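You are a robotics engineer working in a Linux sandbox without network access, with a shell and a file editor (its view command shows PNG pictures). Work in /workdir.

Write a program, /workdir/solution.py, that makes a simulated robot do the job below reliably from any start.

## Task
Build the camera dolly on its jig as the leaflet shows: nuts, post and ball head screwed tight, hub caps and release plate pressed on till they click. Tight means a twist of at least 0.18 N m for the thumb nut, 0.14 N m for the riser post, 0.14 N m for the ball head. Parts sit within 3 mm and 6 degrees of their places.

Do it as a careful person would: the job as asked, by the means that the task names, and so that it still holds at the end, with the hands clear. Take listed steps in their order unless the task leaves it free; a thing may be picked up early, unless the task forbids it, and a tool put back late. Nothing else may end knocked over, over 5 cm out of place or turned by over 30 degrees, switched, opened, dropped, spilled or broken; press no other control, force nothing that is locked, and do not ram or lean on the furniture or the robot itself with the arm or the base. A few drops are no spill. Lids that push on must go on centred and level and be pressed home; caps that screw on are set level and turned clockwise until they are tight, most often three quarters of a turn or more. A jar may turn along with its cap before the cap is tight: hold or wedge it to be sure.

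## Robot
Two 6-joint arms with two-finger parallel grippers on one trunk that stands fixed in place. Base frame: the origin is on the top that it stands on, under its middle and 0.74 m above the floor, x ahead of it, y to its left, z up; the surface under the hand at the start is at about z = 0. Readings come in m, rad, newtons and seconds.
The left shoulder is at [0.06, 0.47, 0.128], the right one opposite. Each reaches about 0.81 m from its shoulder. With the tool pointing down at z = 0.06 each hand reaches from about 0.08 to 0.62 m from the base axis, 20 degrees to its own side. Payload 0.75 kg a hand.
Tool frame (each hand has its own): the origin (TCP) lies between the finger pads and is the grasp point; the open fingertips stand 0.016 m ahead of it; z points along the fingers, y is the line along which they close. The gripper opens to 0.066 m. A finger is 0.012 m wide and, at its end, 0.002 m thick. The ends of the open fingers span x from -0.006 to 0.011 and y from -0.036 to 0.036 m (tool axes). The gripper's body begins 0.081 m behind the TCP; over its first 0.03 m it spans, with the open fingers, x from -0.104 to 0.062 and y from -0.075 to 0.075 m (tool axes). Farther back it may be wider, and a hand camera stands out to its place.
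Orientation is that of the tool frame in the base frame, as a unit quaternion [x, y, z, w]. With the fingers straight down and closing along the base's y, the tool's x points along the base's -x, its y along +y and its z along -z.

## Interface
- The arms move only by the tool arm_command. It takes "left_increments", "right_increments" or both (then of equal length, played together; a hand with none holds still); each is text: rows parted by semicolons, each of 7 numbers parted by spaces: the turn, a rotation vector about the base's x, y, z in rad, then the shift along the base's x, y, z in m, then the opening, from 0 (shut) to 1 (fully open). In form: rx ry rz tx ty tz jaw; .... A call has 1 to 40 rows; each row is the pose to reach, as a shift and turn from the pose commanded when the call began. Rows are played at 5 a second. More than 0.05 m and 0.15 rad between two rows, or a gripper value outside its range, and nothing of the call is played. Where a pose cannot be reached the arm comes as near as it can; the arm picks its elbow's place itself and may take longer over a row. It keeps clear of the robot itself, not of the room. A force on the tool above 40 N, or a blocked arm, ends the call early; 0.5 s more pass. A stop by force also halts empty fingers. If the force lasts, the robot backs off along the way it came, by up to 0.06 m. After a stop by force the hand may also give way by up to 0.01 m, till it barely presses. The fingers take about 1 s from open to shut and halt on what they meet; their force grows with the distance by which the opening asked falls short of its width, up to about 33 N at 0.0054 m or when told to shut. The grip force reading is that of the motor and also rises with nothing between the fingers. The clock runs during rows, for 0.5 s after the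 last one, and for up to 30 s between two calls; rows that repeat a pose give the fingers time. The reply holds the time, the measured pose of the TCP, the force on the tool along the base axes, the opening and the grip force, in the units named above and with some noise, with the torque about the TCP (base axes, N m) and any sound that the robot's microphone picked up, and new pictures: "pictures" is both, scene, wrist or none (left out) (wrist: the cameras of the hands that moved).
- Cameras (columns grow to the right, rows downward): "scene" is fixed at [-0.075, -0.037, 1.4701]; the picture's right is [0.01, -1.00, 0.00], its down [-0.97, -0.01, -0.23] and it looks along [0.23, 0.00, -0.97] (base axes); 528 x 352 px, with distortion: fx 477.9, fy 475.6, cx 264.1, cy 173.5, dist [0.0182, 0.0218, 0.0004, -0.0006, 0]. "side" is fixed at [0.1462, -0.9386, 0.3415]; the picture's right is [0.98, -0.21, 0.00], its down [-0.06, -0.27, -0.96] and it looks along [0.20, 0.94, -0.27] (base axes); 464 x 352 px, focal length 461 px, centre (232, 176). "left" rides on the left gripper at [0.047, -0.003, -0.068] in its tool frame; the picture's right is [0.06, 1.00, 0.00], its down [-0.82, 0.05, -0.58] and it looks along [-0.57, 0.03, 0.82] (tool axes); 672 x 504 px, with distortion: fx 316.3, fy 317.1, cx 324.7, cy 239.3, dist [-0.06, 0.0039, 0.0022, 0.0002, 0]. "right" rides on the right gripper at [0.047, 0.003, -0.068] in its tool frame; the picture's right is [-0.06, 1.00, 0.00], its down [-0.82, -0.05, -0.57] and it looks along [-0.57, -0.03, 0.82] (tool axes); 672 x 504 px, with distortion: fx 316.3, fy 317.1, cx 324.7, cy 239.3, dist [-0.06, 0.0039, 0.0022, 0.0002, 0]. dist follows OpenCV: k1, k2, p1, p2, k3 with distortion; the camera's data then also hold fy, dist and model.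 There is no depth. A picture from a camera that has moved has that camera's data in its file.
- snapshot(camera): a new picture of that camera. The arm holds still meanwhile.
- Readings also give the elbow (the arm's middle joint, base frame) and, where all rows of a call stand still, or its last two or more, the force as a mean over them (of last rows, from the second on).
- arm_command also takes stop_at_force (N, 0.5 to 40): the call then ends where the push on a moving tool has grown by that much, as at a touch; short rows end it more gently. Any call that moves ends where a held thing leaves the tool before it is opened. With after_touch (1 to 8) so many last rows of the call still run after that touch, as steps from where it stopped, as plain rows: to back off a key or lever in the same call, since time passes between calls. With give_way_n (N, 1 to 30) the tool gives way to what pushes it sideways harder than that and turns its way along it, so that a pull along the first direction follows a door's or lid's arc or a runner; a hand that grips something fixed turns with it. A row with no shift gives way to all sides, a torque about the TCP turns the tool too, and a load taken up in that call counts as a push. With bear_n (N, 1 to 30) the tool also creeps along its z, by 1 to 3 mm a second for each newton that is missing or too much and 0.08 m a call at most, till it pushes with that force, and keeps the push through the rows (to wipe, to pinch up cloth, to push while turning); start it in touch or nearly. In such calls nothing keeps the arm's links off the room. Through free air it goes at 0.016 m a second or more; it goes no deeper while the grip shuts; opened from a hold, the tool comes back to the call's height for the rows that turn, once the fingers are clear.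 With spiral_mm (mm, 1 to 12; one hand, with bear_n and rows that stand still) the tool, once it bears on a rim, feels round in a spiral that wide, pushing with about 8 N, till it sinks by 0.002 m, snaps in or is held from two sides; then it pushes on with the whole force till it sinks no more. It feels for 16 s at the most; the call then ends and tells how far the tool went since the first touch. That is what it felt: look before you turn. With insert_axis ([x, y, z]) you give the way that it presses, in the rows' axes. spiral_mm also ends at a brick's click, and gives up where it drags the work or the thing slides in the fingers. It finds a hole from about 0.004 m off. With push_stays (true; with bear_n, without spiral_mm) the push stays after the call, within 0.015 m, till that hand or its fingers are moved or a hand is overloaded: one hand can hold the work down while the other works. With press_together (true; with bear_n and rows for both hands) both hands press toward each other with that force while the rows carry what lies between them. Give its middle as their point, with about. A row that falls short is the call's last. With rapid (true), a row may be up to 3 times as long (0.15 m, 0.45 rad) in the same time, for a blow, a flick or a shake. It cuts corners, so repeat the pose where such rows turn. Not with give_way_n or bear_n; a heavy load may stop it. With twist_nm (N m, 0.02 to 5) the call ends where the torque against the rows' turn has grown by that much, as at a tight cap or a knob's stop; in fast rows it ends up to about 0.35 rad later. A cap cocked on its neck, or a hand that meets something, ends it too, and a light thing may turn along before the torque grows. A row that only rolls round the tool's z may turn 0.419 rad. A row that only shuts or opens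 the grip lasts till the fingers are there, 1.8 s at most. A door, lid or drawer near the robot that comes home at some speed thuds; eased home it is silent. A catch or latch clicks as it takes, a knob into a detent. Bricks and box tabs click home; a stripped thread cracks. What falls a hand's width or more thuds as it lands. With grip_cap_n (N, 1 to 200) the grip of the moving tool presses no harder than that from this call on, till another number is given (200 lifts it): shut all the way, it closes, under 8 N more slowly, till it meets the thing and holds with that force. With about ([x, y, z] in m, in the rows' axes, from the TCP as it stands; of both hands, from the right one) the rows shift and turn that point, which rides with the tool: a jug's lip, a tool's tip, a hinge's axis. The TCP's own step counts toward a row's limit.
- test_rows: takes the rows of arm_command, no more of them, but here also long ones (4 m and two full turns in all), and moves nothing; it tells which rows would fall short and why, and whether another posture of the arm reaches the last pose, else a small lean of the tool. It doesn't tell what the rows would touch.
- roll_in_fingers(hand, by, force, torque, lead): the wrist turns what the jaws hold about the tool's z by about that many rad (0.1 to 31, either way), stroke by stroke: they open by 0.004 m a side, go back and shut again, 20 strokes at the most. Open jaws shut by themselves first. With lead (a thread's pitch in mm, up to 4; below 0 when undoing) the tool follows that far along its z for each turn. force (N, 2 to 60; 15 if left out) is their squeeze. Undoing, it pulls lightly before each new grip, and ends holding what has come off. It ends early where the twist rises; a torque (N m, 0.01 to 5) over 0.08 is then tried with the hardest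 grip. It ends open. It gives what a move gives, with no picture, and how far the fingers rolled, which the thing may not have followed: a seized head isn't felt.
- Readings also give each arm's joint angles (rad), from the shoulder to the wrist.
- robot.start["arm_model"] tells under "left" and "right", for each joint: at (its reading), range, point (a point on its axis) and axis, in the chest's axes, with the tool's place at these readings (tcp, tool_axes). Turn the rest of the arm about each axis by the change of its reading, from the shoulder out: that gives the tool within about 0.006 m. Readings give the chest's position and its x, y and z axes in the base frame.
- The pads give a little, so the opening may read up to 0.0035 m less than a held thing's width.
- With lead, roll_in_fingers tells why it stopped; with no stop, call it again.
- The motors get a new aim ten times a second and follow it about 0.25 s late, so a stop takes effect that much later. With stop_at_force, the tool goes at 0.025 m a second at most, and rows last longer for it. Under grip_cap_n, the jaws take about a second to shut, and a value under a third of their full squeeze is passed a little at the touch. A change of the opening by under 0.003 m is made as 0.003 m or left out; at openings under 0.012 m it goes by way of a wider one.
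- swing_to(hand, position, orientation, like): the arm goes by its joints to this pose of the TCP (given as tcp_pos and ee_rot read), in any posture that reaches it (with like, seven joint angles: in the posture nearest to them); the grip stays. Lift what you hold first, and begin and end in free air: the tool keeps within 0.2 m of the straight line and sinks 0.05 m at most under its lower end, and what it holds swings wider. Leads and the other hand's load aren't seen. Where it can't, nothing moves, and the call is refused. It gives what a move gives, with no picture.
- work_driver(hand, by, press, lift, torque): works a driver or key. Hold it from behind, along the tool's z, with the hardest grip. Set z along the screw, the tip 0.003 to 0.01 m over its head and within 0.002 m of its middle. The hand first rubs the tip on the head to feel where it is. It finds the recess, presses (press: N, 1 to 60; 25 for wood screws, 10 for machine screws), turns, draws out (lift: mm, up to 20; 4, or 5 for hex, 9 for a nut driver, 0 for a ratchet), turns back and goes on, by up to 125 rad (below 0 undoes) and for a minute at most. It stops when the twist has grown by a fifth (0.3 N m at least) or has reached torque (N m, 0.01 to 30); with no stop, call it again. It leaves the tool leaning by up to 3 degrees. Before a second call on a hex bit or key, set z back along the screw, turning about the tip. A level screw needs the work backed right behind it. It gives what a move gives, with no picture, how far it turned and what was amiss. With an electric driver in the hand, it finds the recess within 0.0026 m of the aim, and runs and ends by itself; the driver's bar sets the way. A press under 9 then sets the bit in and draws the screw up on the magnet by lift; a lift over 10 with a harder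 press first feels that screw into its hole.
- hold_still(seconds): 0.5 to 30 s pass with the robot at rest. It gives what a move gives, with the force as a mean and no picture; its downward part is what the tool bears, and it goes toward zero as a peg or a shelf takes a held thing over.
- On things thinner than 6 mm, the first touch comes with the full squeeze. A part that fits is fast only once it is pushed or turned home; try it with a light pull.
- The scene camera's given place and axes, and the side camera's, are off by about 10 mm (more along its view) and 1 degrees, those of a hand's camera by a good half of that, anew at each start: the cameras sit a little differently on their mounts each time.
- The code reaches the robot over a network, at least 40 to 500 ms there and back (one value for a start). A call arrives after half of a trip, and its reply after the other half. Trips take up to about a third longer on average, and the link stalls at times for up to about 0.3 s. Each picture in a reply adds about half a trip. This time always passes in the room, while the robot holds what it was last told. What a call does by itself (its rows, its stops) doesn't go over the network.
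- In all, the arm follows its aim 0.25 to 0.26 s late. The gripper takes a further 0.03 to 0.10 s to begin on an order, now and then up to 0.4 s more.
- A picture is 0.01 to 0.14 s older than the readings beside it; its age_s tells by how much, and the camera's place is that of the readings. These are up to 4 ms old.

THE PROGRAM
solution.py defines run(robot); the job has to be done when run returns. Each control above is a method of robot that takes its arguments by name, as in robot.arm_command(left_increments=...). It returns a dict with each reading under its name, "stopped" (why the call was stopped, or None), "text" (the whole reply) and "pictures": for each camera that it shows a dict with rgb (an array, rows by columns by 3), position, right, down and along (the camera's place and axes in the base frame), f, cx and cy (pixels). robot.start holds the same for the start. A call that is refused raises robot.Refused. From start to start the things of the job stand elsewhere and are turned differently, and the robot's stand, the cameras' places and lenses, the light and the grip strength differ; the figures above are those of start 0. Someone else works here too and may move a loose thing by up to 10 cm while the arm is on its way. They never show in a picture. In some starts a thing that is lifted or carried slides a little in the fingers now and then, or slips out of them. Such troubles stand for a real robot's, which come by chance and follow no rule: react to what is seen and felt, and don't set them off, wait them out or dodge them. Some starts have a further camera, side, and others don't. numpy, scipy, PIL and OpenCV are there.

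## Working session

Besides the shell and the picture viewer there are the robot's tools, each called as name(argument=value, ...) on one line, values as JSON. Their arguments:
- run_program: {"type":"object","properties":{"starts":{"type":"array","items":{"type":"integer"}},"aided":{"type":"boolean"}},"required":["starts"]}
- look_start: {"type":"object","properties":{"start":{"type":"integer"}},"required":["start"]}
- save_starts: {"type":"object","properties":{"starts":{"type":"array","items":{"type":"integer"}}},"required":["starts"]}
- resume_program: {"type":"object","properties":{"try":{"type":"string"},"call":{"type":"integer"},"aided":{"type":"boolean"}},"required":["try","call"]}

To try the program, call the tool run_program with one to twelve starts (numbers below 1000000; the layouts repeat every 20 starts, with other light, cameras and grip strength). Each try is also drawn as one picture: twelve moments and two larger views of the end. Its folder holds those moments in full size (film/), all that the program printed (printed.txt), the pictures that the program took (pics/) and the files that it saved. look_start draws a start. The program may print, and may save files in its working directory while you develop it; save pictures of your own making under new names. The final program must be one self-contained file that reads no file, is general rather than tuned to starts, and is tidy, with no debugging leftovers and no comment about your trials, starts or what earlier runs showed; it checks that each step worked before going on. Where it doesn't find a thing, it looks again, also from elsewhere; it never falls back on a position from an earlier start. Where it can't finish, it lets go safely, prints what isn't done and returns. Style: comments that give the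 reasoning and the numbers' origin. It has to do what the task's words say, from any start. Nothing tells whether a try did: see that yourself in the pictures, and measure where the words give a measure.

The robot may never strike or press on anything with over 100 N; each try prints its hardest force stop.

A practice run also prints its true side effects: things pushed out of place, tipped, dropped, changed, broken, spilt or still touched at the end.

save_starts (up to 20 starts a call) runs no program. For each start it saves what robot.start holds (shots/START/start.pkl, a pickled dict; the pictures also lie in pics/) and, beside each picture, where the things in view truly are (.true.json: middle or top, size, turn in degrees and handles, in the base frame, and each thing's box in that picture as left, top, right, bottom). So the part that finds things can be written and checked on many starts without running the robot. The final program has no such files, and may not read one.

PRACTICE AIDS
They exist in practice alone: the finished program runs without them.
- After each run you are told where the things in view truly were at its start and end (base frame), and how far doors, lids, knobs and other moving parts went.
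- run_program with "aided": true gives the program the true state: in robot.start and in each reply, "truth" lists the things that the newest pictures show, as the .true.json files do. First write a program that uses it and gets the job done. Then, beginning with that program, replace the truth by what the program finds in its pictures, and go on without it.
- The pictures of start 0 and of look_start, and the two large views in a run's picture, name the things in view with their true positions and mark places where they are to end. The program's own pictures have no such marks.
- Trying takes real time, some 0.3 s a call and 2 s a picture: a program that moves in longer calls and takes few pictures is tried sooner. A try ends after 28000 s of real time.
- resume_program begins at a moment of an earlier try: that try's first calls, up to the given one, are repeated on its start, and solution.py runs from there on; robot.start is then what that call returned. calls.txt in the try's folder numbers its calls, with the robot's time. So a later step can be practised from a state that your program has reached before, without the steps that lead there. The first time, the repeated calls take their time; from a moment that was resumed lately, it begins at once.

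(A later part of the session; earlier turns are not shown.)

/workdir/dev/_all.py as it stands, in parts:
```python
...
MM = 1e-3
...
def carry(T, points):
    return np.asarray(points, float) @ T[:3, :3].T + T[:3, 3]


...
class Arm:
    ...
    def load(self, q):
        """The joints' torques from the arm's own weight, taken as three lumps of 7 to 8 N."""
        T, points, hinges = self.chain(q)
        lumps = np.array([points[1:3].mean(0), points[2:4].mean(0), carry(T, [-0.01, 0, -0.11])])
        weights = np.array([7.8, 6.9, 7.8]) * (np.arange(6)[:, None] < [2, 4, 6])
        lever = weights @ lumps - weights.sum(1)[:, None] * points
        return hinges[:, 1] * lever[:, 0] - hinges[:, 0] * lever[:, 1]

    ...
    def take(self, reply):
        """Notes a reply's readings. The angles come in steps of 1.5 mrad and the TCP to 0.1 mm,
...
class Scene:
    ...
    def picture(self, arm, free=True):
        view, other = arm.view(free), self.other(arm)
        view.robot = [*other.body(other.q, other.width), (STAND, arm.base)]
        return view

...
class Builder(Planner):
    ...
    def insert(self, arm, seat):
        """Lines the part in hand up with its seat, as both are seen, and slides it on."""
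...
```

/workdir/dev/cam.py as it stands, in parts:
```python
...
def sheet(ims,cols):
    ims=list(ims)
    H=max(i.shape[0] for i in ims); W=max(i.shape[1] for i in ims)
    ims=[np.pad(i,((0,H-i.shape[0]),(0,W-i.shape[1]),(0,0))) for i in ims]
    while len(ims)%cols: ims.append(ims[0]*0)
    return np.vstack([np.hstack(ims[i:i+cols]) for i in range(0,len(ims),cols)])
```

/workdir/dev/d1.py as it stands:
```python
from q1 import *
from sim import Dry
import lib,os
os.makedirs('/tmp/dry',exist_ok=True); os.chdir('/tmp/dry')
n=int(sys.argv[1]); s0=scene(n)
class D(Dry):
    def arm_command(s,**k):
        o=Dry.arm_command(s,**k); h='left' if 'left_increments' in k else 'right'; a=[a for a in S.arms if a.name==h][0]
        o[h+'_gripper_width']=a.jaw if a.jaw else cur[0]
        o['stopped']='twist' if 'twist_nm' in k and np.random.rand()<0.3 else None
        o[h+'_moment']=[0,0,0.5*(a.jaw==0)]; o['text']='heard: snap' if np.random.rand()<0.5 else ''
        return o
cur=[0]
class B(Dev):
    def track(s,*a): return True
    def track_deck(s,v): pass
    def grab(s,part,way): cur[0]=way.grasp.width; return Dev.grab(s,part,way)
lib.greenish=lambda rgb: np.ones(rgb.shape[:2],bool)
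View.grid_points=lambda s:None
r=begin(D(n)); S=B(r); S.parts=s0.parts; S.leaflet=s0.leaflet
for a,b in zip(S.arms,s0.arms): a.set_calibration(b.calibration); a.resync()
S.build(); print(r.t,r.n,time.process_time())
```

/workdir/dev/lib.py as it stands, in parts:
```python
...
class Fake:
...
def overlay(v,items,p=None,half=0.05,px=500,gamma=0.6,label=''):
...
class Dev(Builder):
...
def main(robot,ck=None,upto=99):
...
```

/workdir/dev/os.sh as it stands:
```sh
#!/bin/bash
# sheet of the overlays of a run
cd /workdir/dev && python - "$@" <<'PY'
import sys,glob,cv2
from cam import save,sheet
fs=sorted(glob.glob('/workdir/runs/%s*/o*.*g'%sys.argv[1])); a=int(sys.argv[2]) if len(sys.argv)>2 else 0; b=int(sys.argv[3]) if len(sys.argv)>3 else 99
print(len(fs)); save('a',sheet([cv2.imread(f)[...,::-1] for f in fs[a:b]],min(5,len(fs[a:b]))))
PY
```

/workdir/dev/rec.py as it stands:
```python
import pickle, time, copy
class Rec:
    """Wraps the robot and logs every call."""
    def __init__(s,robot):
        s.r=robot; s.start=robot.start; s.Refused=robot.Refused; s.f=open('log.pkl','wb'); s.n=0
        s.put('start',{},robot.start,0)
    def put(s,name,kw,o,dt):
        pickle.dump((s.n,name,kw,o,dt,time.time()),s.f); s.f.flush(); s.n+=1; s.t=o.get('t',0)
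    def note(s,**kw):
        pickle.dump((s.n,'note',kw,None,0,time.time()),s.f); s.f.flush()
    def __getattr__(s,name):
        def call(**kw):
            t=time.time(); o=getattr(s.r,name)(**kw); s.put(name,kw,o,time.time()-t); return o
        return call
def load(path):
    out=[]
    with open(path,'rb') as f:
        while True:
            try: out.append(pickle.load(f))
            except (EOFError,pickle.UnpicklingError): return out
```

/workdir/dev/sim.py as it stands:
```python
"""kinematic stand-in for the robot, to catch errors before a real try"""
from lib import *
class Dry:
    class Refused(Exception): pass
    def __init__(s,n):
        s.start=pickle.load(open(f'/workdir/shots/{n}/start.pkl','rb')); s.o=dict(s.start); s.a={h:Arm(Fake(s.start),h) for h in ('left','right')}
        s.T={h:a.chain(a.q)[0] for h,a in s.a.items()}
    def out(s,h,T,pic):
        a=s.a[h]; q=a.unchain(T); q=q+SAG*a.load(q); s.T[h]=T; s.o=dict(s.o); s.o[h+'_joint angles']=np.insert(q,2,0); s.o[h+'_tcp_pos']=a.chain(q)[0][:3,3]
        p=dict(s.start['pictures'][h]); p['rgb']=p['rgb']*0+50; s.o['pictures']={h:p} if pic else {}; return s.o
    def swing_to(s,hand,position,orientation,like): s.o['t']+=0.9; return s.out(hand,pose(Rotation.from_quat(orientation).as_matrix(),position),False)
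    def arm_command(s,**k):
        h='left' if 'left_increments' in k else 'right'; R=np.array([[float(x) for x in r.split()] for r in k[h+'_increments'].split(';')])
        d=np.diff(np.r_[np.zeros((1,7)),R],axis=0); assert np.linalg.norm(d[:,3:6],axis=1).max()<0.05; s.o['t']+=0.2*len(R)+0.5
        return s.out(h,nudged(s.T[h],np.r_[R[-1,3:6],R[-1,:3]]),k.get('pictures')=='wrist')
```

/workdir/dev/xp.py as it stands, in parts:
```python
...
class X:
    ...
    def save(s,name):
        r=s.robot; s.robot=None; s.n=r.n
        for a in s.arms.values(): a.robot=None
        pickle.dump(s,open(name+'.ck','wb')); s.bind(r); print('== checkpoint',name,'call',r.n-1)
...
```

```bash
cd /workdir/dev; sed -i 's/^lib.greenish=/_o=Seat.offset; Seat.offset=lambda s,T:(lambda r:(r[0],r[1] if r[1]>0.004 else 0,r[2]))(_o(s,T))\nlib.greenish=/' d1.py; sed -i 's/    def track(s,\*a): return True/    def track(s,p,*a):\n        if p.kind in (AXLES,WHEELS) and not p.mounted and s.seat.bears(p) and all(a.held is not p for a in s.arms): p.T=shifted(p.T,s.seat.T[:3,2]*0.003)\n        return True\n    def mount(s,seat,arms): s.seat=seat; return Dev.mount(s,seat,arms)/' d1.py; python d1.py 0 2>&1 | tail -20;  grep TROUBLE /tmp/dry/trace.txt; grep -n "plan\|mounted" /tmp/dry/trace.txt
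```

```text
wheel: the wheel is not home; trying again
wheel: the wheel is not home; trying again
wheel: the wheel is not home; trying again
wheel: the wheel is not home; trying again
Traceback (most recent call last):
  File "/workdir/dev/d1.py", line 26, in <module>
    S.build(); print(r.t,r.n,time.process_time())
    ~~~~~~~^^
  File "/workdir/dev/_all.py", line 1851, in build
    self.mount(Seat(kind, axle, T, entry, stop), [arm])
    ~~~~~~~~~~^^^^^^^^^^^^^^^^^^^^^^^^^^^^^^^^^^^^^^^^^
  File "/workdir/dev/d1.py", line 18, in mount
    def mount(s,seat,arms): s.seat=seat; return Dev.mount(s,seat,arms)
                                                ~~~~~~~~~^^^^^^^^^^^^^
  File "/workdir/dev/lib.py", line 96, in mount
    return Builder.mount(s,seat,arms)
           ~~~~~~~~~~~~~^^^^^^^^^^^^^
  File "/workdir/dev/_all.py", line 1820, in mount
    raise Trouble(f'a {kind.name} could not be put on')
lib.Trouble: a wheel could not be put on
[137 271] TROUBLE the wheel is not home
[156 314] TROUBLE the wheel is not home
[174 345] TROUBLE the wheel is not home
[192 378] TROUBLE the wheel is not home
[210 407] TROUBLE the wheel is not home
[228 436] TROUBLE the wheel is not home
2:[2 2] plan axle 0 0.7 right pick 0.2 slack 5.0 tilt 15 [ 118.00 -225.00   19.00] None
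24:[21 34] mounted axle [2.05 0.00 1.30] True
26:[21 34] plan axle 0 1.9 left pick 1.0 slack 5.0 tilt 15 [35.00 64.00 19.00] None
49:[40 67] mounted axle [1.60 0.00 0.77] True
51:[40 67] plan thumb nut 0 0.7 left pick 0.0 slack 5.0 tilt 0 [-127.00  231.00   18.00] None
102:[86 151] mounted thumb nut [0.01 0.00 0.01] True
104:[86 151] plan thumb nut 0 3.7 right pick 3.2 slack 5.0 tilt 48 [ -24.00 -408.00   12.84] None
136:[114 205] mounted thumb nut [0.04 0.00 0.02] True
138:[114 205] plan wheel 0 1.4 left pick 0.2 slack 5.0 tilt 15 [  5.00 150.00  37.00] None
161:[137 271] mounted wheel [7.39 0.00 0.50] True
163:[137 271] plan wheel 0 1.6 left pick 0.2 slack 5.0 tilt 15 [  5.00 220.00  37.00] None
185:[156 314] mounted wheel [7.39 0.00 0.50] True
187:[156 314] plan wheel 0 3.6 left pick 1.4 slack 5.0 tilt 30 [   5.00 -150.00   37.00] None
205:[174 345] mounted wheel [6.70 0.00 0.56] True
207:[174 345] plan wheel 0 5.8 left pick 3.1 slack 5.0 tilt 45 [   5.00 -220.00   37.00] None
235:[192 378] mounted wheel [6.34 0.00 0.52] True
237:[192 378] plan wheel 0 5.7 left pick 4.3 slack 3.5 tilt 22 [66.60 41.79 37.16] None
258:[210 407] mounted wheel [7.40 0.00 0.50] True
260:[210 407] plan wheel 0 5.8 left pick 4.5 slack 5.0 tilt 34 [65.23 41.78 37.06] None
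285:[228 436] mounted wheel [7.40 0.00 0.50] True
```

```bash
cd /workdir; cat > solution.py <<'E'
import sys; sys.path.insert(0,'/workdir/dev')
from lib import *
def run(robot): main(robot)
E
```

```text
(no output)
```

run_program(starts=[0,6,18])

```text
start 0: the program ran to its end; ended at 470 s after 227 calls; force stops 0; side effects: none; picture: runs/015_start0/film.png
truly, at the start (base frame, m): dolly axle middle [0.35, 0.089, 0.019], turned 161.0 degrees; skate wheel middle [0.32, 0.175, 0.037], turned 0.0 degrees; skate wheel middle [0.32, -0.125, 0.037], turned 0.0 degrees; dolly axle middle [0.433, -0.2, 0.019], turned -132.0 degrees; skate wheel middle [0.32, 0.245, 0.037], turned 0.0 degrees; skate wheel middle [0.32, -0.195, 0.037], turned 0.0 degrees; thumb nut middle [0.188, 0.256, 0.018], turned 120.0 degrees; hub cap middle [0.235, 0.175, 0.019], turned 19.0 degrees; hub cap middle [0.235, -0.125, 0.019], turned 19.0 degrees; thumb nut middle [0.291, -0.383, 0.012], turned 86.0 degrees; hub cap middle [0.235, 0.245, 0.019], turned 19.0 degrees; hub cap middle [0.235, -0.195, 0.019], turned 19.0 degrees; riser post middle [0.439, 0.389, 0.024], turned 122.0 degrees; ball head middle [0.494, -0.363, 0.023], turned -126.0 degrees; release plate middle [0.148, -0.149, 0.007], turned 2.0 degrees; dolly deck middle [0.315, 0.025, 0.051], turned -90.0 degrees
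truly, at the end (base frame, m): dolly axle middle [0.248, 0.026, 0.05], turned 89.0 degrees; skate wheel middle [0.32, 0.175, 0.037], turned 0.0 degrees; skate wheel middle [0.32, -0.125, 0.037], turned 0.0 degrees; dolly axle middle [0.383, 0.024, 0.05], turned -91.0 degrees; skate wheel middle [0.32, 0.245, 0.037], turned 0.0 degrees; skate wheel middle [0.32, -0.195, 0.037], turned 0.0 degrees; thumb nut middle [0.383, 0.024, 0.065], turned -119.0 degrees; hub cap middle [0.235, 0.175, 0.019], turned 19.0 degrees; hub cap middle [0.235, -0.125, 0.019], turned 19.0 degrees; thumb nut middle [0.291, -0.384, 0.012], turned 89.0 degrees; hub cap middle [0.235, 0.245, 0.019], turned 19.0 degrees; hub cap middle [0.235, -0.195, 0.019], turned 19.0 degrees; riser post middle [0.437, 0.388, 0.024], turned -148.0 degrees; ball head middle [0.494, -0.363, 0.023], turned -126.0 degrees; release plate middle [0.148, -0.149, 0.007], turned 2.0 degrees; dolly deck middle [0.315, 0.025, 0.051], turned -91.0 degrees
axle: the axle in the fingers cannot be made out; trying again
thumb nut: the thumb nut is not home; trying again
thumb nut: the thumb nut is not home; trying again
thumb nut: the thumb nut is not home; trying again
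thumb nut: the thumb nut is not home; trying again
thumb nut: the thumb nut is not home; trying again
thumb nut: the thumb nut is not home; trying again
END Trouble('a thumb nut could not be put on')
mounted 2 t 470 calls 228 cpu 35

start 6: the program ran to its end; ended at 475 s after 215 calls; force stops 0; side effects: none; picture: runs/015_start6/film.png
truly, at the start (base frame, m): dolly axle middle [0.438, 0.244, 0.019], turned -56.0 degrees; skate wheel middle [0.32, 0.175, 0.037], turned 0.0 degrees; skate wheel middle [0.32, -0.125, 0.037], turned 0.0 degrees; dolly axle middle [0.387, -0.236, 0.019], turned 0.0 degrees; skate wheel middle [0.32, 0.245, 0.037], turned 0.0 degrees; skate wheel middle [0.32, -0.195, 0.037], turned 0.0 degrees; thumb nut middle [0.346, 0.391, 0.018], turned 111.0 degrees; hub cap middle [0.235, 0.175, 0.019], turned 19.0 degrees; hub cap middle [0.235, -0.125, 0.019], turned 19.0 degrees; thumb nut middle [0.356, -0.313, 0.018], turned -71.0 degrees; hub cap middle [0.235, 0.245, 0.019], turned 19.0 degrees; hub cap middle [0.235, -0.195, 0.019], turned 19.0 degrees; riser post middle [0.448, 0.376, 0.024], turned 130.0 degrees; ball head middle [0.446, -0.316, 0.028], turned 101.0 degrees; release plate middle [0.252, -0.247, 0.018], turned 152.0 degrees; dolly deck middle [0.315, 0.025, 0.051], turned -90.0 degrees
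truly, at the end (base frame, m): dolly axle middle [0.384, 0.025, 0.05], turned -91.0 degrees; skate wheel middle [0.32, 0.175, 0.037], turned 0.0 degrees; skate wheel middle [0.32, -0.125, 0.037], turned 0.0 degrees; dolly axle middle [0.247, 0.026, 0.05], turned 89.0 degrees; skate wheel middle [0.32, 0.245, 0.037], turned 0.0 degrees; skate wheel middle [0.32, -0.195, 0.037], turned 0.0 degrees; thumb nut middle [0.383, 0.024, 0.065], turned 177.0 degrees; hub cap middle [0.235, 0.175, 0.019], turned 19.0 degrees; hub cap middle [0.235, -0.125, 0.019], turned 19.0 degrees; thumb nut middle [0.356, -0.313, 0.018], turned -71.0 degrees; hub cap middle [0.235, 0.245, 0.019], turned 19.0 degrees; hub cap middle [0.235, -0.195, 0.019], turned 19.0 degrees; riser post middle [0.446, 0.375, 0.024], turned -160.0 degrees; ball head middle [0.447, -0.315, 0.028], turned 100.0 degrees; release plate middle [0.252, -0.247, 0.018], turned 152.0 degrees; dolly deck middle [0.315, 0.025, 0.051], turned -91.0 degrees
thumb nut: the thumb nut is not home; trying again
thumb nut: the left arm was stopped: stopped in row 4 (left hand): the held thing left the tool; the commanded pose is now the measured one; trying again
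thumb nut: the thumb nut is not home; trying again
thumb nut: the thumb nut took only 0.20 N m; trying again
thumb nut: the thumb nut is not home; trying again
thumb nut: the thumb nut is not home; trying again
END Trouble('a thumb nut could not be put on')
mounted 2 t 475 calls 216 cpu 41

start 18: the program ran to its end; ended at 513 s after 257 calls; force stops 0; side effects: none; picture: runs/015_start18/film.png
truly, at the start (base frame, m): dolly axle middle [0.506, 0.193, 0.019], turned -64.0 degrees; skate wheel middle [0.37, 0.125, 0.037], turned 0.0 degrees; skate wheel middle [0.37, -0.175, 0.037], turned 0.0 degrees; dolly axle middle [0.479, -0.228, 0.019], turned 38.0 degrees; skate wheel middle [0.37, 0.195, 0.037], turned 0.0 degrees; skate wheel middle [0.37, -0.245, 0.037], turned 0.0 degrees; thumb nut middle [0.4, 0.305, 0.018], turned 77.0 degrees; hub cap middle [0.285, 0.125, 0.019], turned 19.0 degrees; hub cap middle [0.285, -0.175, 0.019], turned 19.0 degrees; thumb nut middle [0.353, -0.382, 0.018], turned 103.0 degrees; hub cap middle [0.285, 0.195, 0.019], turned 19.0 degrees; hub cap middle [0.285, -0.245, 0.019], turned 19.0 degrees; riser post middle [0.297, 0.272, 0.024], turned 97.0 degrees; ball head middle [0.482, -0.312, 0.031], turned -175.0 degrees; release plate middle [0.303, -0.292, 0.018], turned 69.0 degrees; dolly deck middle [0.365, -0.025, 0.051], turned -90.0 degrees
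truly, at the end (base frame, m): dolly axle middle [0.297, -0.024, 0.05], turned -90.0 degrees; skate wheel middle [0.37, 0.125, 0.037], turned 0.0 degrees; skate wheel middle [0.37, -0.175, 0.037], turned 0.0 degrees; dolly axle middle [0.433, -0.026, 0.05], turned 89.0 degrees; skate wheel middle [0.37, 0.195, 0.037], turned 0.0 degrees; skate wheel middle [0.37, -0.245, 0.037], turned 0.0 degrees; thumb nut middle [0.4, 0.305, 0.018], turned 77.0 degrees; hub cap middle [0.285, 0.125, 0.019], turned 19.0 degrees; hub cap middle [0.285, -0.175, 0.019], turned 19.0 degrees; thumb nut middle [0.433, -0.026, 0.065], turned -124.0 degrees; hub cap middle [0.285, 0.195, 0.019], turned 19.0 degrees; hub cap middle [0.285, -0.245, 0.019], turned 19.0 degrees; riser post middle [0.295, 0.271, 0.024], turned -172.0 degrees; ball head middle [0.482, -0.312, 0.031], turned -175.0 degrees; release plate middle [0.303, -0.292, 0.018], turned 69.0 degrees; dolly deck middle [0.365, -0.025, 0.051], turned -91.0 degrees
thumb nut: the thumb nut came off its stud; trying again
thumb nut: the thumb nut is not home; trying again
thumb nut: the thumb nut is not home; trying again
thumb nut: the thumb nut is not home; trying again
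thumb nut: the thumb nut is not home; trying again
thumb nut: the thumb nut is not home; trying again
END Trouble('a thumb nut could not be put on')
mounted 2 t 513 calls 258 cpu 36
```

```bash
cd /workdir; cut -c1-170 runs/015_start6/trace.txt | grep -v "spot\| view " | head -150
```

```text
[16 68]   deck 0.55 1474 [-0.07 -0.05  0.04  0.23  0.58 -0.47]
[16 68] == checkpoint c00 call 16
[16 68] plan axle 0 0.4 left pick 0.0 slack 5.0 tilt 0 [123.01 219.23  18.89] None
[18 106]   track axle 0.85 0.85 [ 0.16 -0.05  0.03  0.83  2.93 -0.47] tilt 0.2
[20 108]    arrive [-0.11  0.01 -0.76]
[21 110]   grabbed w 21.1 of 22.0 [ 0.20 -0.01 -0.95  2.46  0.69 -0.23] [-0.50  0.60  0.70]
[23 115]   track axle 0.75 0.75 [-0.04  0.08  0.57 12.26 14.87  1.35] tilt 0.4
[23 115]    grip [-0.19  0.29 -0.53 14.79 12.35 -1.44]
[23 115]   deck 0.45 478 [-0.46 -0.26 -0.03  1.06  0.29  5.24]
[24 117]    arrive [-0.32  0.48 -1.16]
[25 118]    arrive [-0.45  0.79 -3.86]
[26 120]    arrive [ 1.08 -0.74 -1.03]
[27 122]    arrive [ 0.95  0.63 -0.46]
[28 123]   lined [ 2.00 30.45  2.94] [ 2.10 -2.30  1.40]
[29 126]   pushed [0.95 0.24 6.93] [ 4.30 -5.70 11.10]
[31 130]   deck 0.59 528 [-1.07 -0.32 -0.07  1.35  0.38  7.42]
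[31 130]   track axle 0.80 0.80 [-0.16  0.19 -0.31 14.41 17.42  4.59] tilt 1.0
[31 130] mounted axle [ 0.92 -0.02  0.89] False
[31 130] == checkpoint c01 call 31
[31 130] plan axle 0 0.1 right pick 0.1 slack 5.0 tilt 0 [  71.90 -260.77   18.95] None
[33 141]   track axle 0.80 0.80 [ 0.19 -0.14 -0.06 -4.27  1.82  3.38] tilt 0.1
[35 144]    arrive [-0.37 -0.23 -0.42]
[36 145]   grabbed w 21.1 of 22.0 [-0.49 -0.42 -0.80 -8.40  6.91  4.79] [-2.10 -2.10  0.10]
[38 153]   track axle 0.76 0.76 [-0.23  0.32  0.56  6.90  1.38 -8.31] tilt 0.6
[38 153]    grip [-0.17  0.17 -0.58 -1.32 -6.90  8.33]
[38 153]   deck 0.39 376 [-0.58 -0.64 -0.03  1.75  0.12  3.95]
[39 155]    arrive [ 0.12 -1.29 -3.17]
[40 156]    arrive [-1.57  0.04 -2.76]
[41 158]    arrive [ 0.07  0.32 -1.46]
[41 158]   lined [ 0.31 29.04  2.95] [1.00 1.70 1.50]
[42 161]   pushed [ 0.71 -0.33  6.40] [ 1.50  5.30 13.40]
[44 164]   deck 0.48 485 [ 0.09 -0.60 -0.01  2.12  0.41 -2.23]
[44 164]   track axle 0.77 0.77 [ 0.16 -0.05  0.29 -7.52 -3.47 -1.43] tilt 0.1
[44 164] mounted axle [ 0.27 -0.08  0.15] False
[44 164] == checkpoint c02 call 44
[44 164] plan thumb nut 0 0.9 left pick 0.2 slack 5.0 tilt 10 [ 31.02 366.59  19.11] None
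[46 170]    twin 49.2 36.9
[46 170]   track thumb nut 0.77 0.77 [  -0.32   -1.08    0.60 -164.44   69.13  -44.49] tilt 1.0
[46 170] plan thumb nut 0 0.7 left pick 0.0 slack 5.0 tilt 1 [ 31.16 366.67  19.82] None
[47 175]    twin 38.7 25.0
[47 175]   track thumb nut 0.71 0.71 [  0.30  -0.45  -0.70 -17.70 -82.66   1.86] tilt 5.8
[49 178]    arrive [-0.43  0.21 -1.11]
[50 179]   grabbed w 26.4 of 28.0 [-0.17  0.21 -1.48 -0.94  0.41 -5.66] [0.70 0.30 1.40]
[52 186]   track thumb nut 0.75 0.75 [ -0.26   0.01   0.61 -45.74   0.47  -2.21] tilt 2.4
[52 186]    grip [-0.93  0.25 -0.58 -0.54 45.74  2.25]
[52 186]   deck 0.50 422 [-0.40 -0.63  0.04  2.06  0.64 -4.43]
[53 188]    arrive [ 0.26  0.16 -0.39]
[53 188]   lined [ 0.32 14.11  3.78] [-7.80 11.70 -2.50]
[54 189]   pushed [ 0.64 11.33 14.78] [ 5.10 -7.20 11.60]
[55 193]   stirred [ 0.66  6.60 11.17] [ 6.60 -7.50  0.40]
[56 194]   pushed [ 1.08  6.15 14.68] [-0.30  0.10  4.20]
[58 199]   stroke -2.49 to 2.94 twist 0.01 out 5.3 None [-4.80  7.60 -4.20]
[61 205]    regrip friction 0.02 [ 0.37  0.52  1.25 -3.16 -2.37  4.05] [  8.10 -10.90   1.70]
[62 206]    w 27.1 [0.48 0.50 1.15] [-1.50 -0.20  0.20]
[63 210]   stroke -2.96 to 2.94 twist 0.02 out 4.4 None [ 6.20 -9.20  3.90]
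[66 216]    regrip friction -0.01 [-0.84 -1.11  0.79  2.42 -2.19 -2.72] [-6.20 10.40 -2.30]
[67 217]    w 27.4 [ 0.56 -0.09  0.58] [ 6.70 -6.70  0.80]
[68 221]   stroke -2.95 to 2.94 twist 0.01 out 3.4 None [ 5.30 -6.40  0.30]
[71 227]    regrip friction 0.03 [ 1.21  1.39 -1.39  0.68  3.34  2.22] [  7.60 -10.50   0.80]
[72 229]    w 27.6 [ 0.78  0.89 -1.50] [ 1.60 -1.90 -0.80]
[73 233]   stroke -2.95 to 2.94 twist 0.01 out 2.5 None [-0.20  0.80  0.60]
[76 238]    regrip friction -0.02 [ 0.77 -0.75  2.38 -4.13 -3.55  1.15] [-5.60  7.70 -2.30]
[77 240]    w 27.4 [ 1.48 -1.09  2.79] [ 5.40 -8.10  1.60]
[78 244]   stroke -2.95 to 2.94 twist 0.02 out 1.5 None [ 0.80 -1.20  0.30]
[81 250]    regrip friction 0.02 [-0.55  0.58 -0.58  1.71 -0.22  0.29] [ 2.20 -2.10  3.10]
[82 252]    w 27.6 [0.19 1.07 0.07] [ 1.90 -3.80 -0.10]
[83 255]   stroke -2.95 to 2.94 twist 0.07 out 0.6 None [-1.20  4.10 -0.40]
[86 261]    regrip friction 0.02 [ 0.07  0.49  0.87 -0.54 -0.29  5.67] [-5.10  7.00 -1.40]
[87 262]    w 26.9 [0.19 0.60 0.86] [ 1.40 -1.60  0.60]
[88 265]    stop stopped in row 11 (left hand): the torque grew by the amount asked; the commanded pose is now the measured one
[89 266]   stroke -2.96 to 0.59 twist -0.05 out 0.0 stopped in row 11 (left hand): the torque grew by the amount asked; the commanded pose is now the measured one [-6.40 
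[92 271]    regrip friction 0.00 [-0.38  0.49 -0.51  4.27  1.60  4.46] [-5.80  8.40 -1.50]
[93 272]    w 26.9 [ 0.08  0.08 -0.41] [-3.30  3.40  0.40]
[94 273]    tighten -2.934 lag 0.021 twist 0.33
[96 277]   deck 0.51 318 [-0.10 -0.63  0.06  2.20  0.62 -6.81]
[96 277]   track thumb nut 0.76 0.76 [  0.48  -0.68   3.46  46.45   1.73 -16.72] tilt 2.8
[96 277] mounted thumb nut [0.54 3.44 2.63] False
[96 277] TROUBLE the thumb nut is not home
[96 277] plan thumb nut 0 1.1 left pick 0.4 slack 5.0 tilt 3 [68.11 -2.09 67.95] None
[97 283]    twin 46.3 32.3
[97 283]   track thumb nut 0.78 0.78 [ -0.54   1.38  -0.18 -42.83 -21.48 -27.06] tilt 1.1
[99 286]    arrive [ 0.72 -0.12  1.90]
[100 288]   grabbed w 26.4 of 28.0 [-0.35 -0.31  4.27 -3.30  2.45  5.13] [-8.80 10.80 -7.20]
[101 288]   pushed [ 1.77 12.71 18.28] [-9.40 14.10 -9.70]
[102 292]   stirred [ 0.73 12.12 25.29] [  7.80 -11.40   2.70]
[104 298]   track thumb nut 0.66 0.66 [  0.08  -0.97  -2.70 -68.60 -11.46  10.13] tilt 3.4
[104 298]    grip [ -0.37   0.17   2.74  12.20  68.43 -10.40]
[104 298]   deck 0.35 391 [ 0.67 -0.84  0.07  2.43  0.65 -3.02]
[105 300]    arrive [0.91 1.13 0.20]
[106 302]    arrive [0.43 0.84 0.73]
[107 303]    arrive [ 0.72  1.43 -0.51]
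[108 305]    arrive [-1.16 -0.59  1.43]
[109 307]   lined [ 1.10 13.23  4.53] [  9.50 -14.40  -0.50]
[110 308]   pushed [ 1.55 12.14 14.19] [ 5.70 -7.90  9.50]
[111 312]   stirred [ 1.19 12.24 26.87] [  9.00 -13.60   2.70]
[113 315]    stop stopped in row 4 (left hand): the held thing left the tool; the commanded pose is now the measured one
[114 316] TROUBLE the left arm was stopped: stopped in row 4 (left hand): the held thing left the tool; the commanded pose is now the measured one
[117 324] plan thumb nut 0 4.9 left pick 4.1 slack 5.0 tilt 10 [66.63  1.04 60.51] None
[118 332]    twin 50.4 28.6
[118 332]   track thumb nut 0.78 0.78 [   2.60   -1.01    6.50  -98.88 -181.52   72.42] tilt 1.5
[120 334]    arrive [ 0.02 -0.34  2.79]
[121 336]   grabbed w 26.6 of 28.0 [-0.54 -0.21  3.49 -0.98  0.31 -4.39] [-7.20  9.50 -1.20]
[122 337]   pushed [ 2.89 10.93 23.80] [-8.50 10.40 -8.60]
[123 341]   stirred [ 3.30  5.33 23.37] [  8.80 -12.50  -2.00]
[125 344]   stroke 0.55 to 2.94 twist 0.12 out 5.0 None [ 2.40 -3.50 -4.20]
[128 350]    regrip friction -0.00 [-0.27 -1.67  1.00  2.50 -1.43 -2.18] [-6.90  9.30 -1.90]
[129 352]    w 26.9 [ 0.43 -1.80  1.32] [-3.00  5.50 -0.80]
[130 355]    stop stopped in row 5 (left hand): the held thing left the tool; the commanded pose is now the measured one
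[131 356]   stroke -2.95 to -1.33 twist -0.02 out 4.7 stopped in row 5 (left hand): the held thing left the tool; the commanded pose is now the measured one [-1.20  0.80 
[134 360]    regrip friction 0.32 [ 0.02  1.16 -0.23 -0.41 -1.40  3.85] [ 4.40 -7.20  2.10]
[135 361]    w 30.5 [-0.71  1.79  0.06] [ 1.40 -0.10 -1.60]
[136 362]    tighten -2.878 lag -0.025 twist -0.47
[137 363]    tighten -2.833 lag -0.020 twist -0.42
[138 364]    tighten -2.780 lag -0.023 twist -0.40
[139 366]    tighten -2.737 lag -0.016 twist -0.35
[140 366]    tighten -2.705 lag 0.002 twist -0.06
[141 368]    tighten -2.660 lag 0.007 twist 0.08
[142 369]    tighten -2.608 lag 0.005 twist 0.07
[143 370]    tighten -2.560 lag 0.007 twist 0.04
[144 371]    tighten -2.508 lag 0.005 twist 0.09
[145 372]    tighten -2.461 lag 0.008 twist 0.12
[146 373]    tighten -2.414 lag 0.011 twist 0.12
[147 374]    tighten -2.365 lag 0.012 twist 0.14
[148 375]    tighten -2.330 lag 0.027 twist 0.39
[149 376]    tighten -2.323 lag 0.032 twist 0.44
[151 379]   deck 0.49 420 [-0.23 -0.38  0.13  2.80  0.86 -8.51]
[151 379]   track thumb nut 0.73 0.73 [  1.02   2.49   4.02 124.61 -52.68  -2.68] tilt 7.6
[151 379] mounted thumb nut [0.71 4.29 7.43] False
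[151 379] TROUBLE the thumb nut is not home
[151 379] plan thumb nut 0 1.5 left pick 0.8 slack 5.0 tilt 8 [67.44 -1.27 68.80] None
[152 385]    twin 38.5 32.0
[152 385]   track thumb nut 0.74 0.74 [  0.49   1.88  -0.80 -49.31 -30.24  41.14] tilt 6.2
[154 388]    arrive [-0.75 -0.42 -1.33]
[155 389]   grabbed w 26.6 of 28.0 [-0.75 -0.95  2.39  2.67  7.30 -1.91] [-5.10  6.80 -4.90]
[156 390]   pushed [  1.80   8.47 105.34] [-6.50  9.20 -6.50]
[158 392]    stop stopped in row 3 (left hand): the torque grew by the amount asked; the commanded pose is now the measured one
[159 393]   stroke 0.19 to 0.45 twist 0.00 out 8.4 stopped in row 3 (left hand): the torque grew by the amount asked; the commanded pose is now the measured one [-1.90  3
[162 399]    regrip friction 0.04 [ 0.45  0.10  2.23  0.26 -2.77  2.76] [  8.60 -10.90   0.50]
[163 400]    w 27.1 [ 0.19 -0.16  2.22] [ 1.30 -1.60 -0.20]
[164 401]    tighten -2.923 lag 0.020 twist 0.23
[165 402]    tighten -2.904 lag 0.018 twist 0.23
[166 403]    tighten -2.885 lag 0.016 twist 0.21
[167 404]    tighten -2.861 lag 0.013 twist 0.16
[168 405]    tighten -2.836 lag 0.019 twist 0.17
[169 406]    tighten -2.801 lag 0.014 twist 0.16
[170 407]    tighten -2.765 lag 0.008 twist 0.01
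[171 408]    tighten -2.719 lag 0.012 twist 0.22
[172 408]    tighten -2.704 lag 0.016 twist 0.15
[172 408] TROUBLE the thumb nut took only 0.20 N m
[175 414] plan thumb nut 0 1.0 left pick 0.3 slack 5.0 tilt 0 [67.72 -0.83 64.63] None
```

```bash
cd /workdir; dev/os.sh 015_start6 0 25
```

```text
30
```

View /workdir/v/a.png

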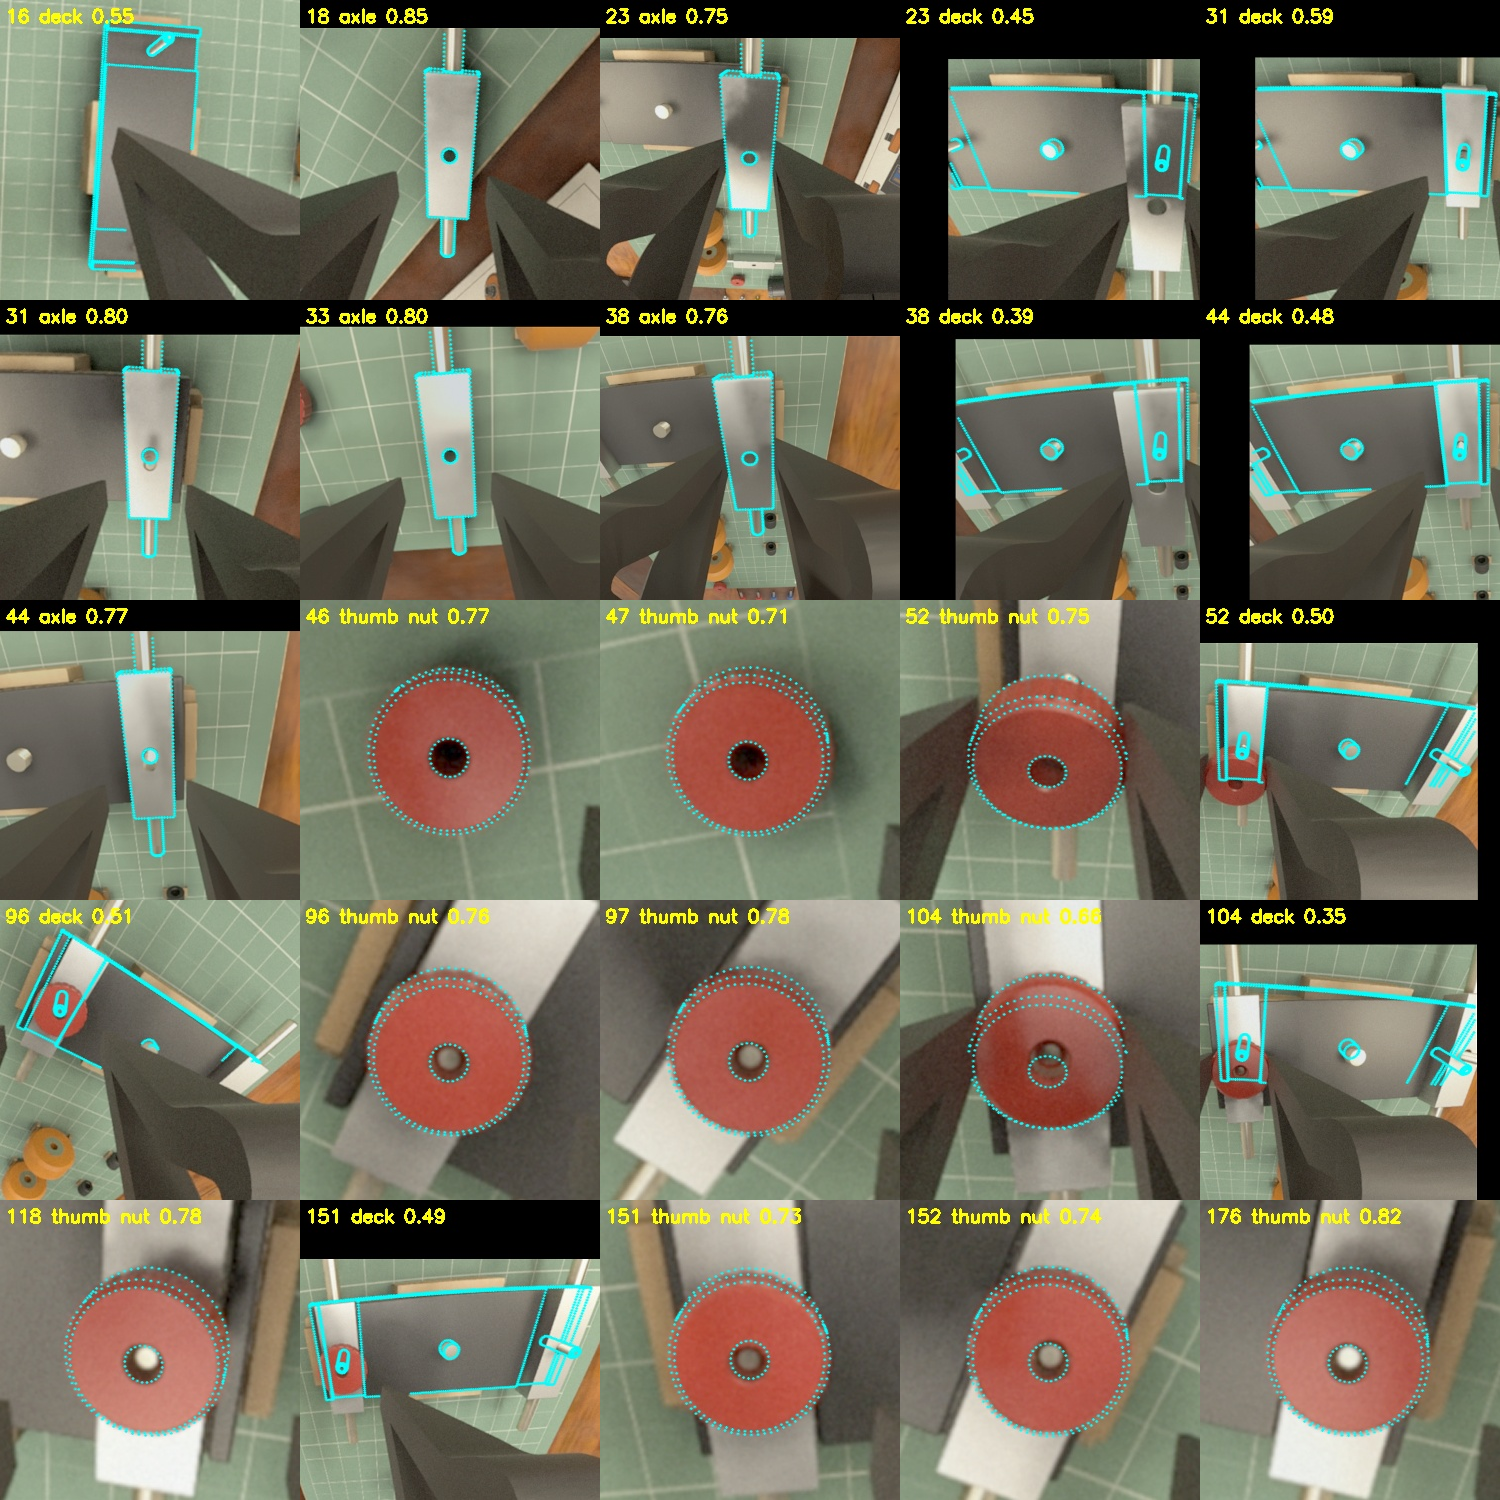

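```bash
cd /workdir/dev; cat >> lib.py <<'E'
def views_of(run):
    """all views of a run, located as the program did (with the scene object)"""
    log=load(glob.glob('/workdir/runs/'+run+'*/log.pkl')[0]); s=Dev(Fake(log[0][3])); V={}
    for n,name,kw,o,dt,tm in log:
        if o is None: continue
        for a in s.arms: a.take(o)
        for a in s.arms:
            if a.fresh is not None: v=s.picture(a); v.n=n; V[n if n else a.name]=v
    return s,V
E
cat > n1.py <<'E'
from lib import *
log=load('../runs/015_start6/log.pkl'); print('real',log[-1][5]-log[0][5],'in calls',sum(l[4] for l in log))
s,V=views_of('015_start6'); pickle.dump(0,open('/tmp/x','wb'))
P={46:[31,366,18],52:None,96:[68,-1,65],176:[68,-1,65],118:[68,-1,65],104:None}
ims=[]
for n,p in P.items():
    v=V[n]; p=carry(v.tool,[0,0,12*MM]) if p is None else np.array(p)*MM
    ims.append(overlay(v,[],p,0.02,500,gamma=0.7,label=n))
save('a',sheet(ims,3))
E
python n1.py
```

```text
real 2454.9048297405243 in calls 2408.09086227417
```

View /workdir/v/a.png

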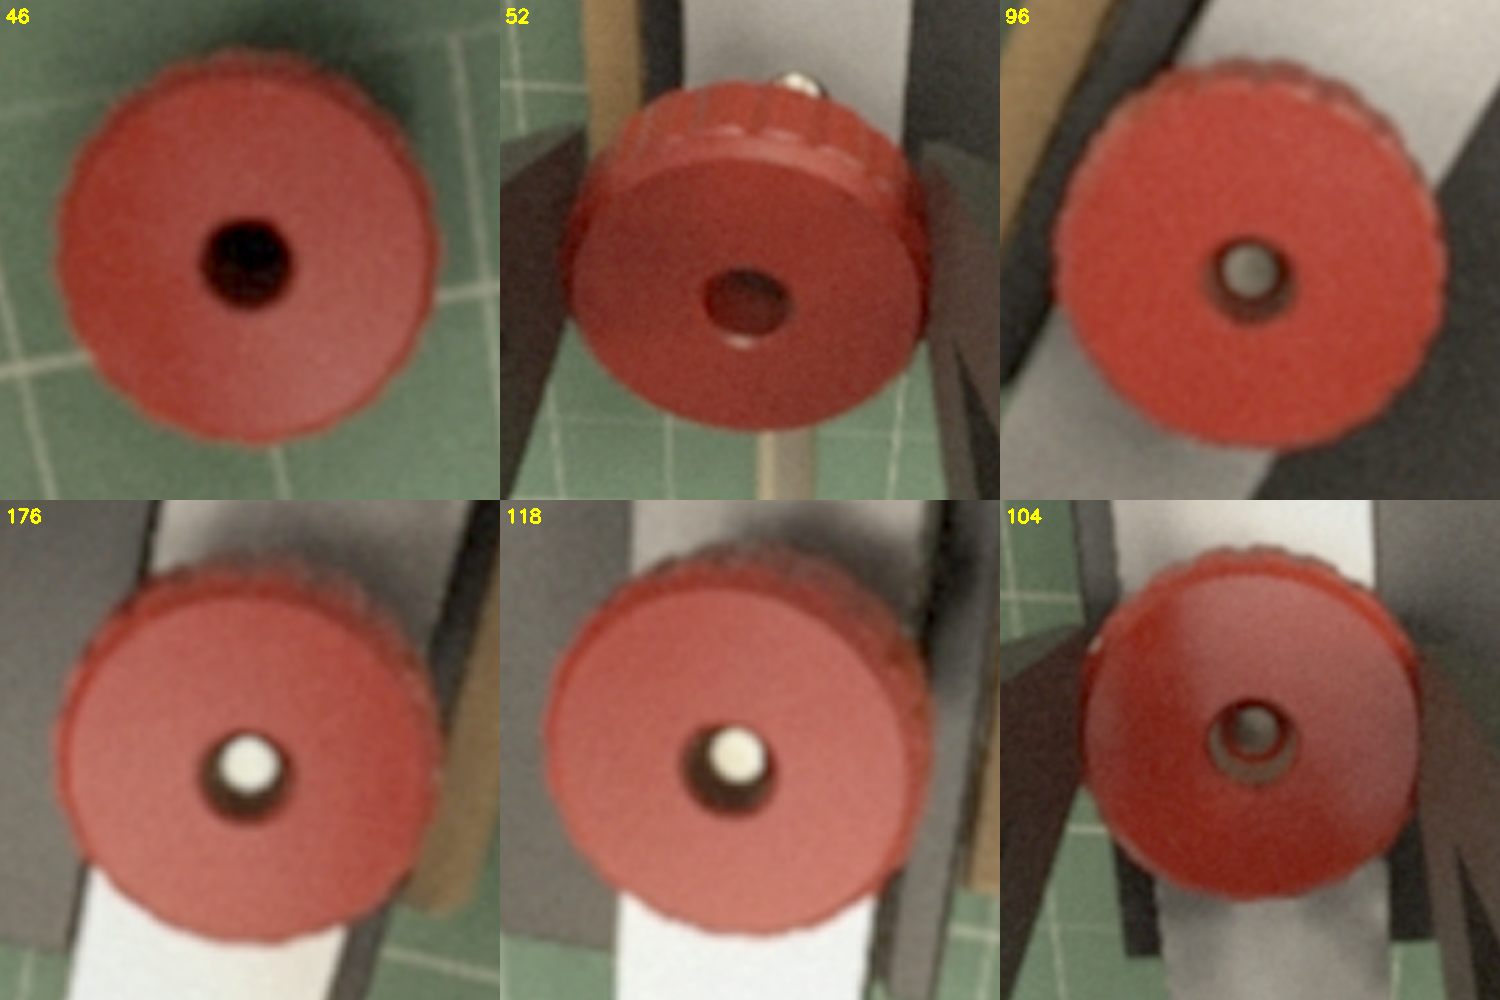

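```bash
cd /workdir/dev; cat > rt.py <<'E'
from lib import *
import sys
log=[l for l in load(glob.glob('/workdir/runs/'+sys.argv[1]+'*/log.pkl')[0]) if l[3] is not None]
a,b=(int(x) for x in sys.argv[2:4])
for p,l in zip(log,log[1:]):
    n,name,kw,o,dt,tm=l
    if a<=n<b:
        rows=max([len(v.split(';')) for k,v in kw.items() if 'increments' in k]+[0])
        print('%d:%dr%s %.1f/%.1f'%(n,rows,'P' if o.get('pictures') else '',o['t']-p[3]['t'],dt),end=' | ')
print('\ntotal',log[-1][3]['t'],log[-1][5]-log[0][5])
E
python rt.py 015_start6 0 110; python rt.py 015_start0 0 0;  python rt.py 015_start18 0 0; python rt.py 012_start0 0 20; python rt.py 009_start0 0 60
```

```text
1:0r 1.0/2.4 | 2:0r 1.0/2.3 | 3:15r 3.6/8.8 | 4:40r 8.7/18.1 | 5:2rP 1.0/3.6 | 6:6rP 2.1/4.9 | 7:20rP 4.8/13.2 | 8:9rP 2.5/6.7 | 9:28rP 6.5/13.3 | 10:32rP 7.2/15.2 | 11:40rP 8.8/23.8 | 12:6rP 2.0/5.6 | 13:20rP 4.8/10.4 | 14:9rP 2.6/6.6 | 15:30rP 6.7/14.3 | 16:18rP 4.5/9.9 | 17:40r 35.7/67.6 | 18:7rP 2.0/5.5 | 19:3r 1.4/3.9 | 20:4r 1.4/3.5 | 21:4r 1.5/6.0 | 22:4r 1.4/6.6 | 23:14rP 3.5/14.9 | 24:6r 2.0/7.3 | 25:5r 1.7/6.4 | 26:5r 1.6/7.8 | 27:5r 1.6/4.5 | 28:5r 1.7/4.5 | 29:12r 3.0/21.0 | 30:4r 1.4/6.5 | 31:7rP 2.1/5.8 | 32:14r 3.9/8.3 | 33:33rP 7.3/15.3 | 34:3r 1.3/3.4 | 35:4r 1.5/3.4 | 36:4r 1.4/8.1 | 37:4r 1.5/7.1 | 38:29rP 6.6/26.9 | 39:3r 1.5/5.0 | 40:5r 1.6/6.7 | 41:5r 1.7/5.6 | 42:11r 2.8/14.9 | 43:4r 1.5/6.9 | 44:7rP 2.0/5.4 | 45:12r 3.7/7.2 | 46:5rP 1.6/5.2 | 47:22rP 5.5/11.3 | 48:3r 1.4/2.5 | 49:4r 1.4/2.8 | 50:4r 1.4/6.0 | 51:4r 1.5/6.1 | 52:24rP 5.5/20.1 | 53:3r 1.4/4.4 | 54:4r 1.5/5.9 | 55:16r 3.8/27.7 | 56:1r 0.8/6.3 | 57:1r 1.4/8.8 | 58:14r 3.4/24.7 | 59:4r 1.4/7.5 | 60:15r 3.7/8.8 | 61:2r 1.0/3.0 | 62:4r 1.5/6.6 | 63:15r 3.7/32.1 | 64:4r 1.4/6.0 | 65:15r 3.6/8.5 | 66:1r 0.8/2.2 | 67:4r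 1.5/7.4 | 68:15r 3.7/27.7 | 69:4r 1.4/7.8 | 70:15r 4.0/9.8 | 71:1r 0.8/2.3 | 72:4r 1.6/7.0 | 73:15r 3.8/29.9 | 74:4r 1.4/5.9 | 75:15r 3.6/9.1 | 76:1r 0.8/2.4 | 77:4r 1.5/6.7 | 78:15r 4.0/37.3 | 79:4r 1.5/9.3 | 80:15r 3.6/9.1 | 81:1r 0.8/1.9 | 82:4r 1.7/5.5 | 83:15r 3.6/35.5 | 84:4r 1.4/7.0 | 85:15r 3.7/9.1 | 86:1r 0.8/2.2 | 87:4r 1.4/6.9 | 88:15r 2.8/25.0 | 89:0r 0.8/8.8 | 90:4r 1.5/7.6 | 91:9r 2.4/5.4 | 92:1r 0.8/2.2 | 93:4r 1.4/8.7 | 94:2r 1.1/8.7 | 95:4r 1.4/7.6 | 96:8rP 2.3/7.1 | 97:26rP 6.3/15.4 | 98:3r 1.4/3.9 | 99:5r 1.6/3.5 | 100:4r 1.4/8.3 | 101:1r 0.9/6.6 | 102:16r 3.8/32.4 | 103:2r 1.1/7.9 | 104:22rP 5.1/38.4 | 105:4r 1.6/14.9 | 106:5r 1.7/14.9 | 107:5r 1.6/13.7 | 108:5r 1.6/14.0 | 109:5r 1.8/17.6 | 
total 475.2 2454.9038174152374

total 469.7 2158.7708492279053

total 512.6 2793.6982839107513
1:0r 1.0/2.5 | 2:0r 0.8/1.8 | 3:13r 3.2/9.0 | 4:40rP 8.6/25.9 | 5:3rP 1.2/5.7 | 6:5rP 1.7/6.2 | 7:19rP 4.5/13.8 | 8:8rP 2.3/8.6 | 9:27rP 6.0/18.3 | 10:31rP 6.9/20.7 | 11:39rP 8.5/29.8 | 12:5rP 1.8/8.2 | 13:19rP 4.4/15.7 | 14:7rP 2.1/8.9 | 15:29rP 6.5/19.9 | 16:18rP 4.3/14.6 | 17:17rP 4.4/13.0 | 18:1r 0.9/2.8 | 19:3r 1.1/3.2 | 
total 155.7 449.6080856323242

total 233.9 471.70194602012634
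```

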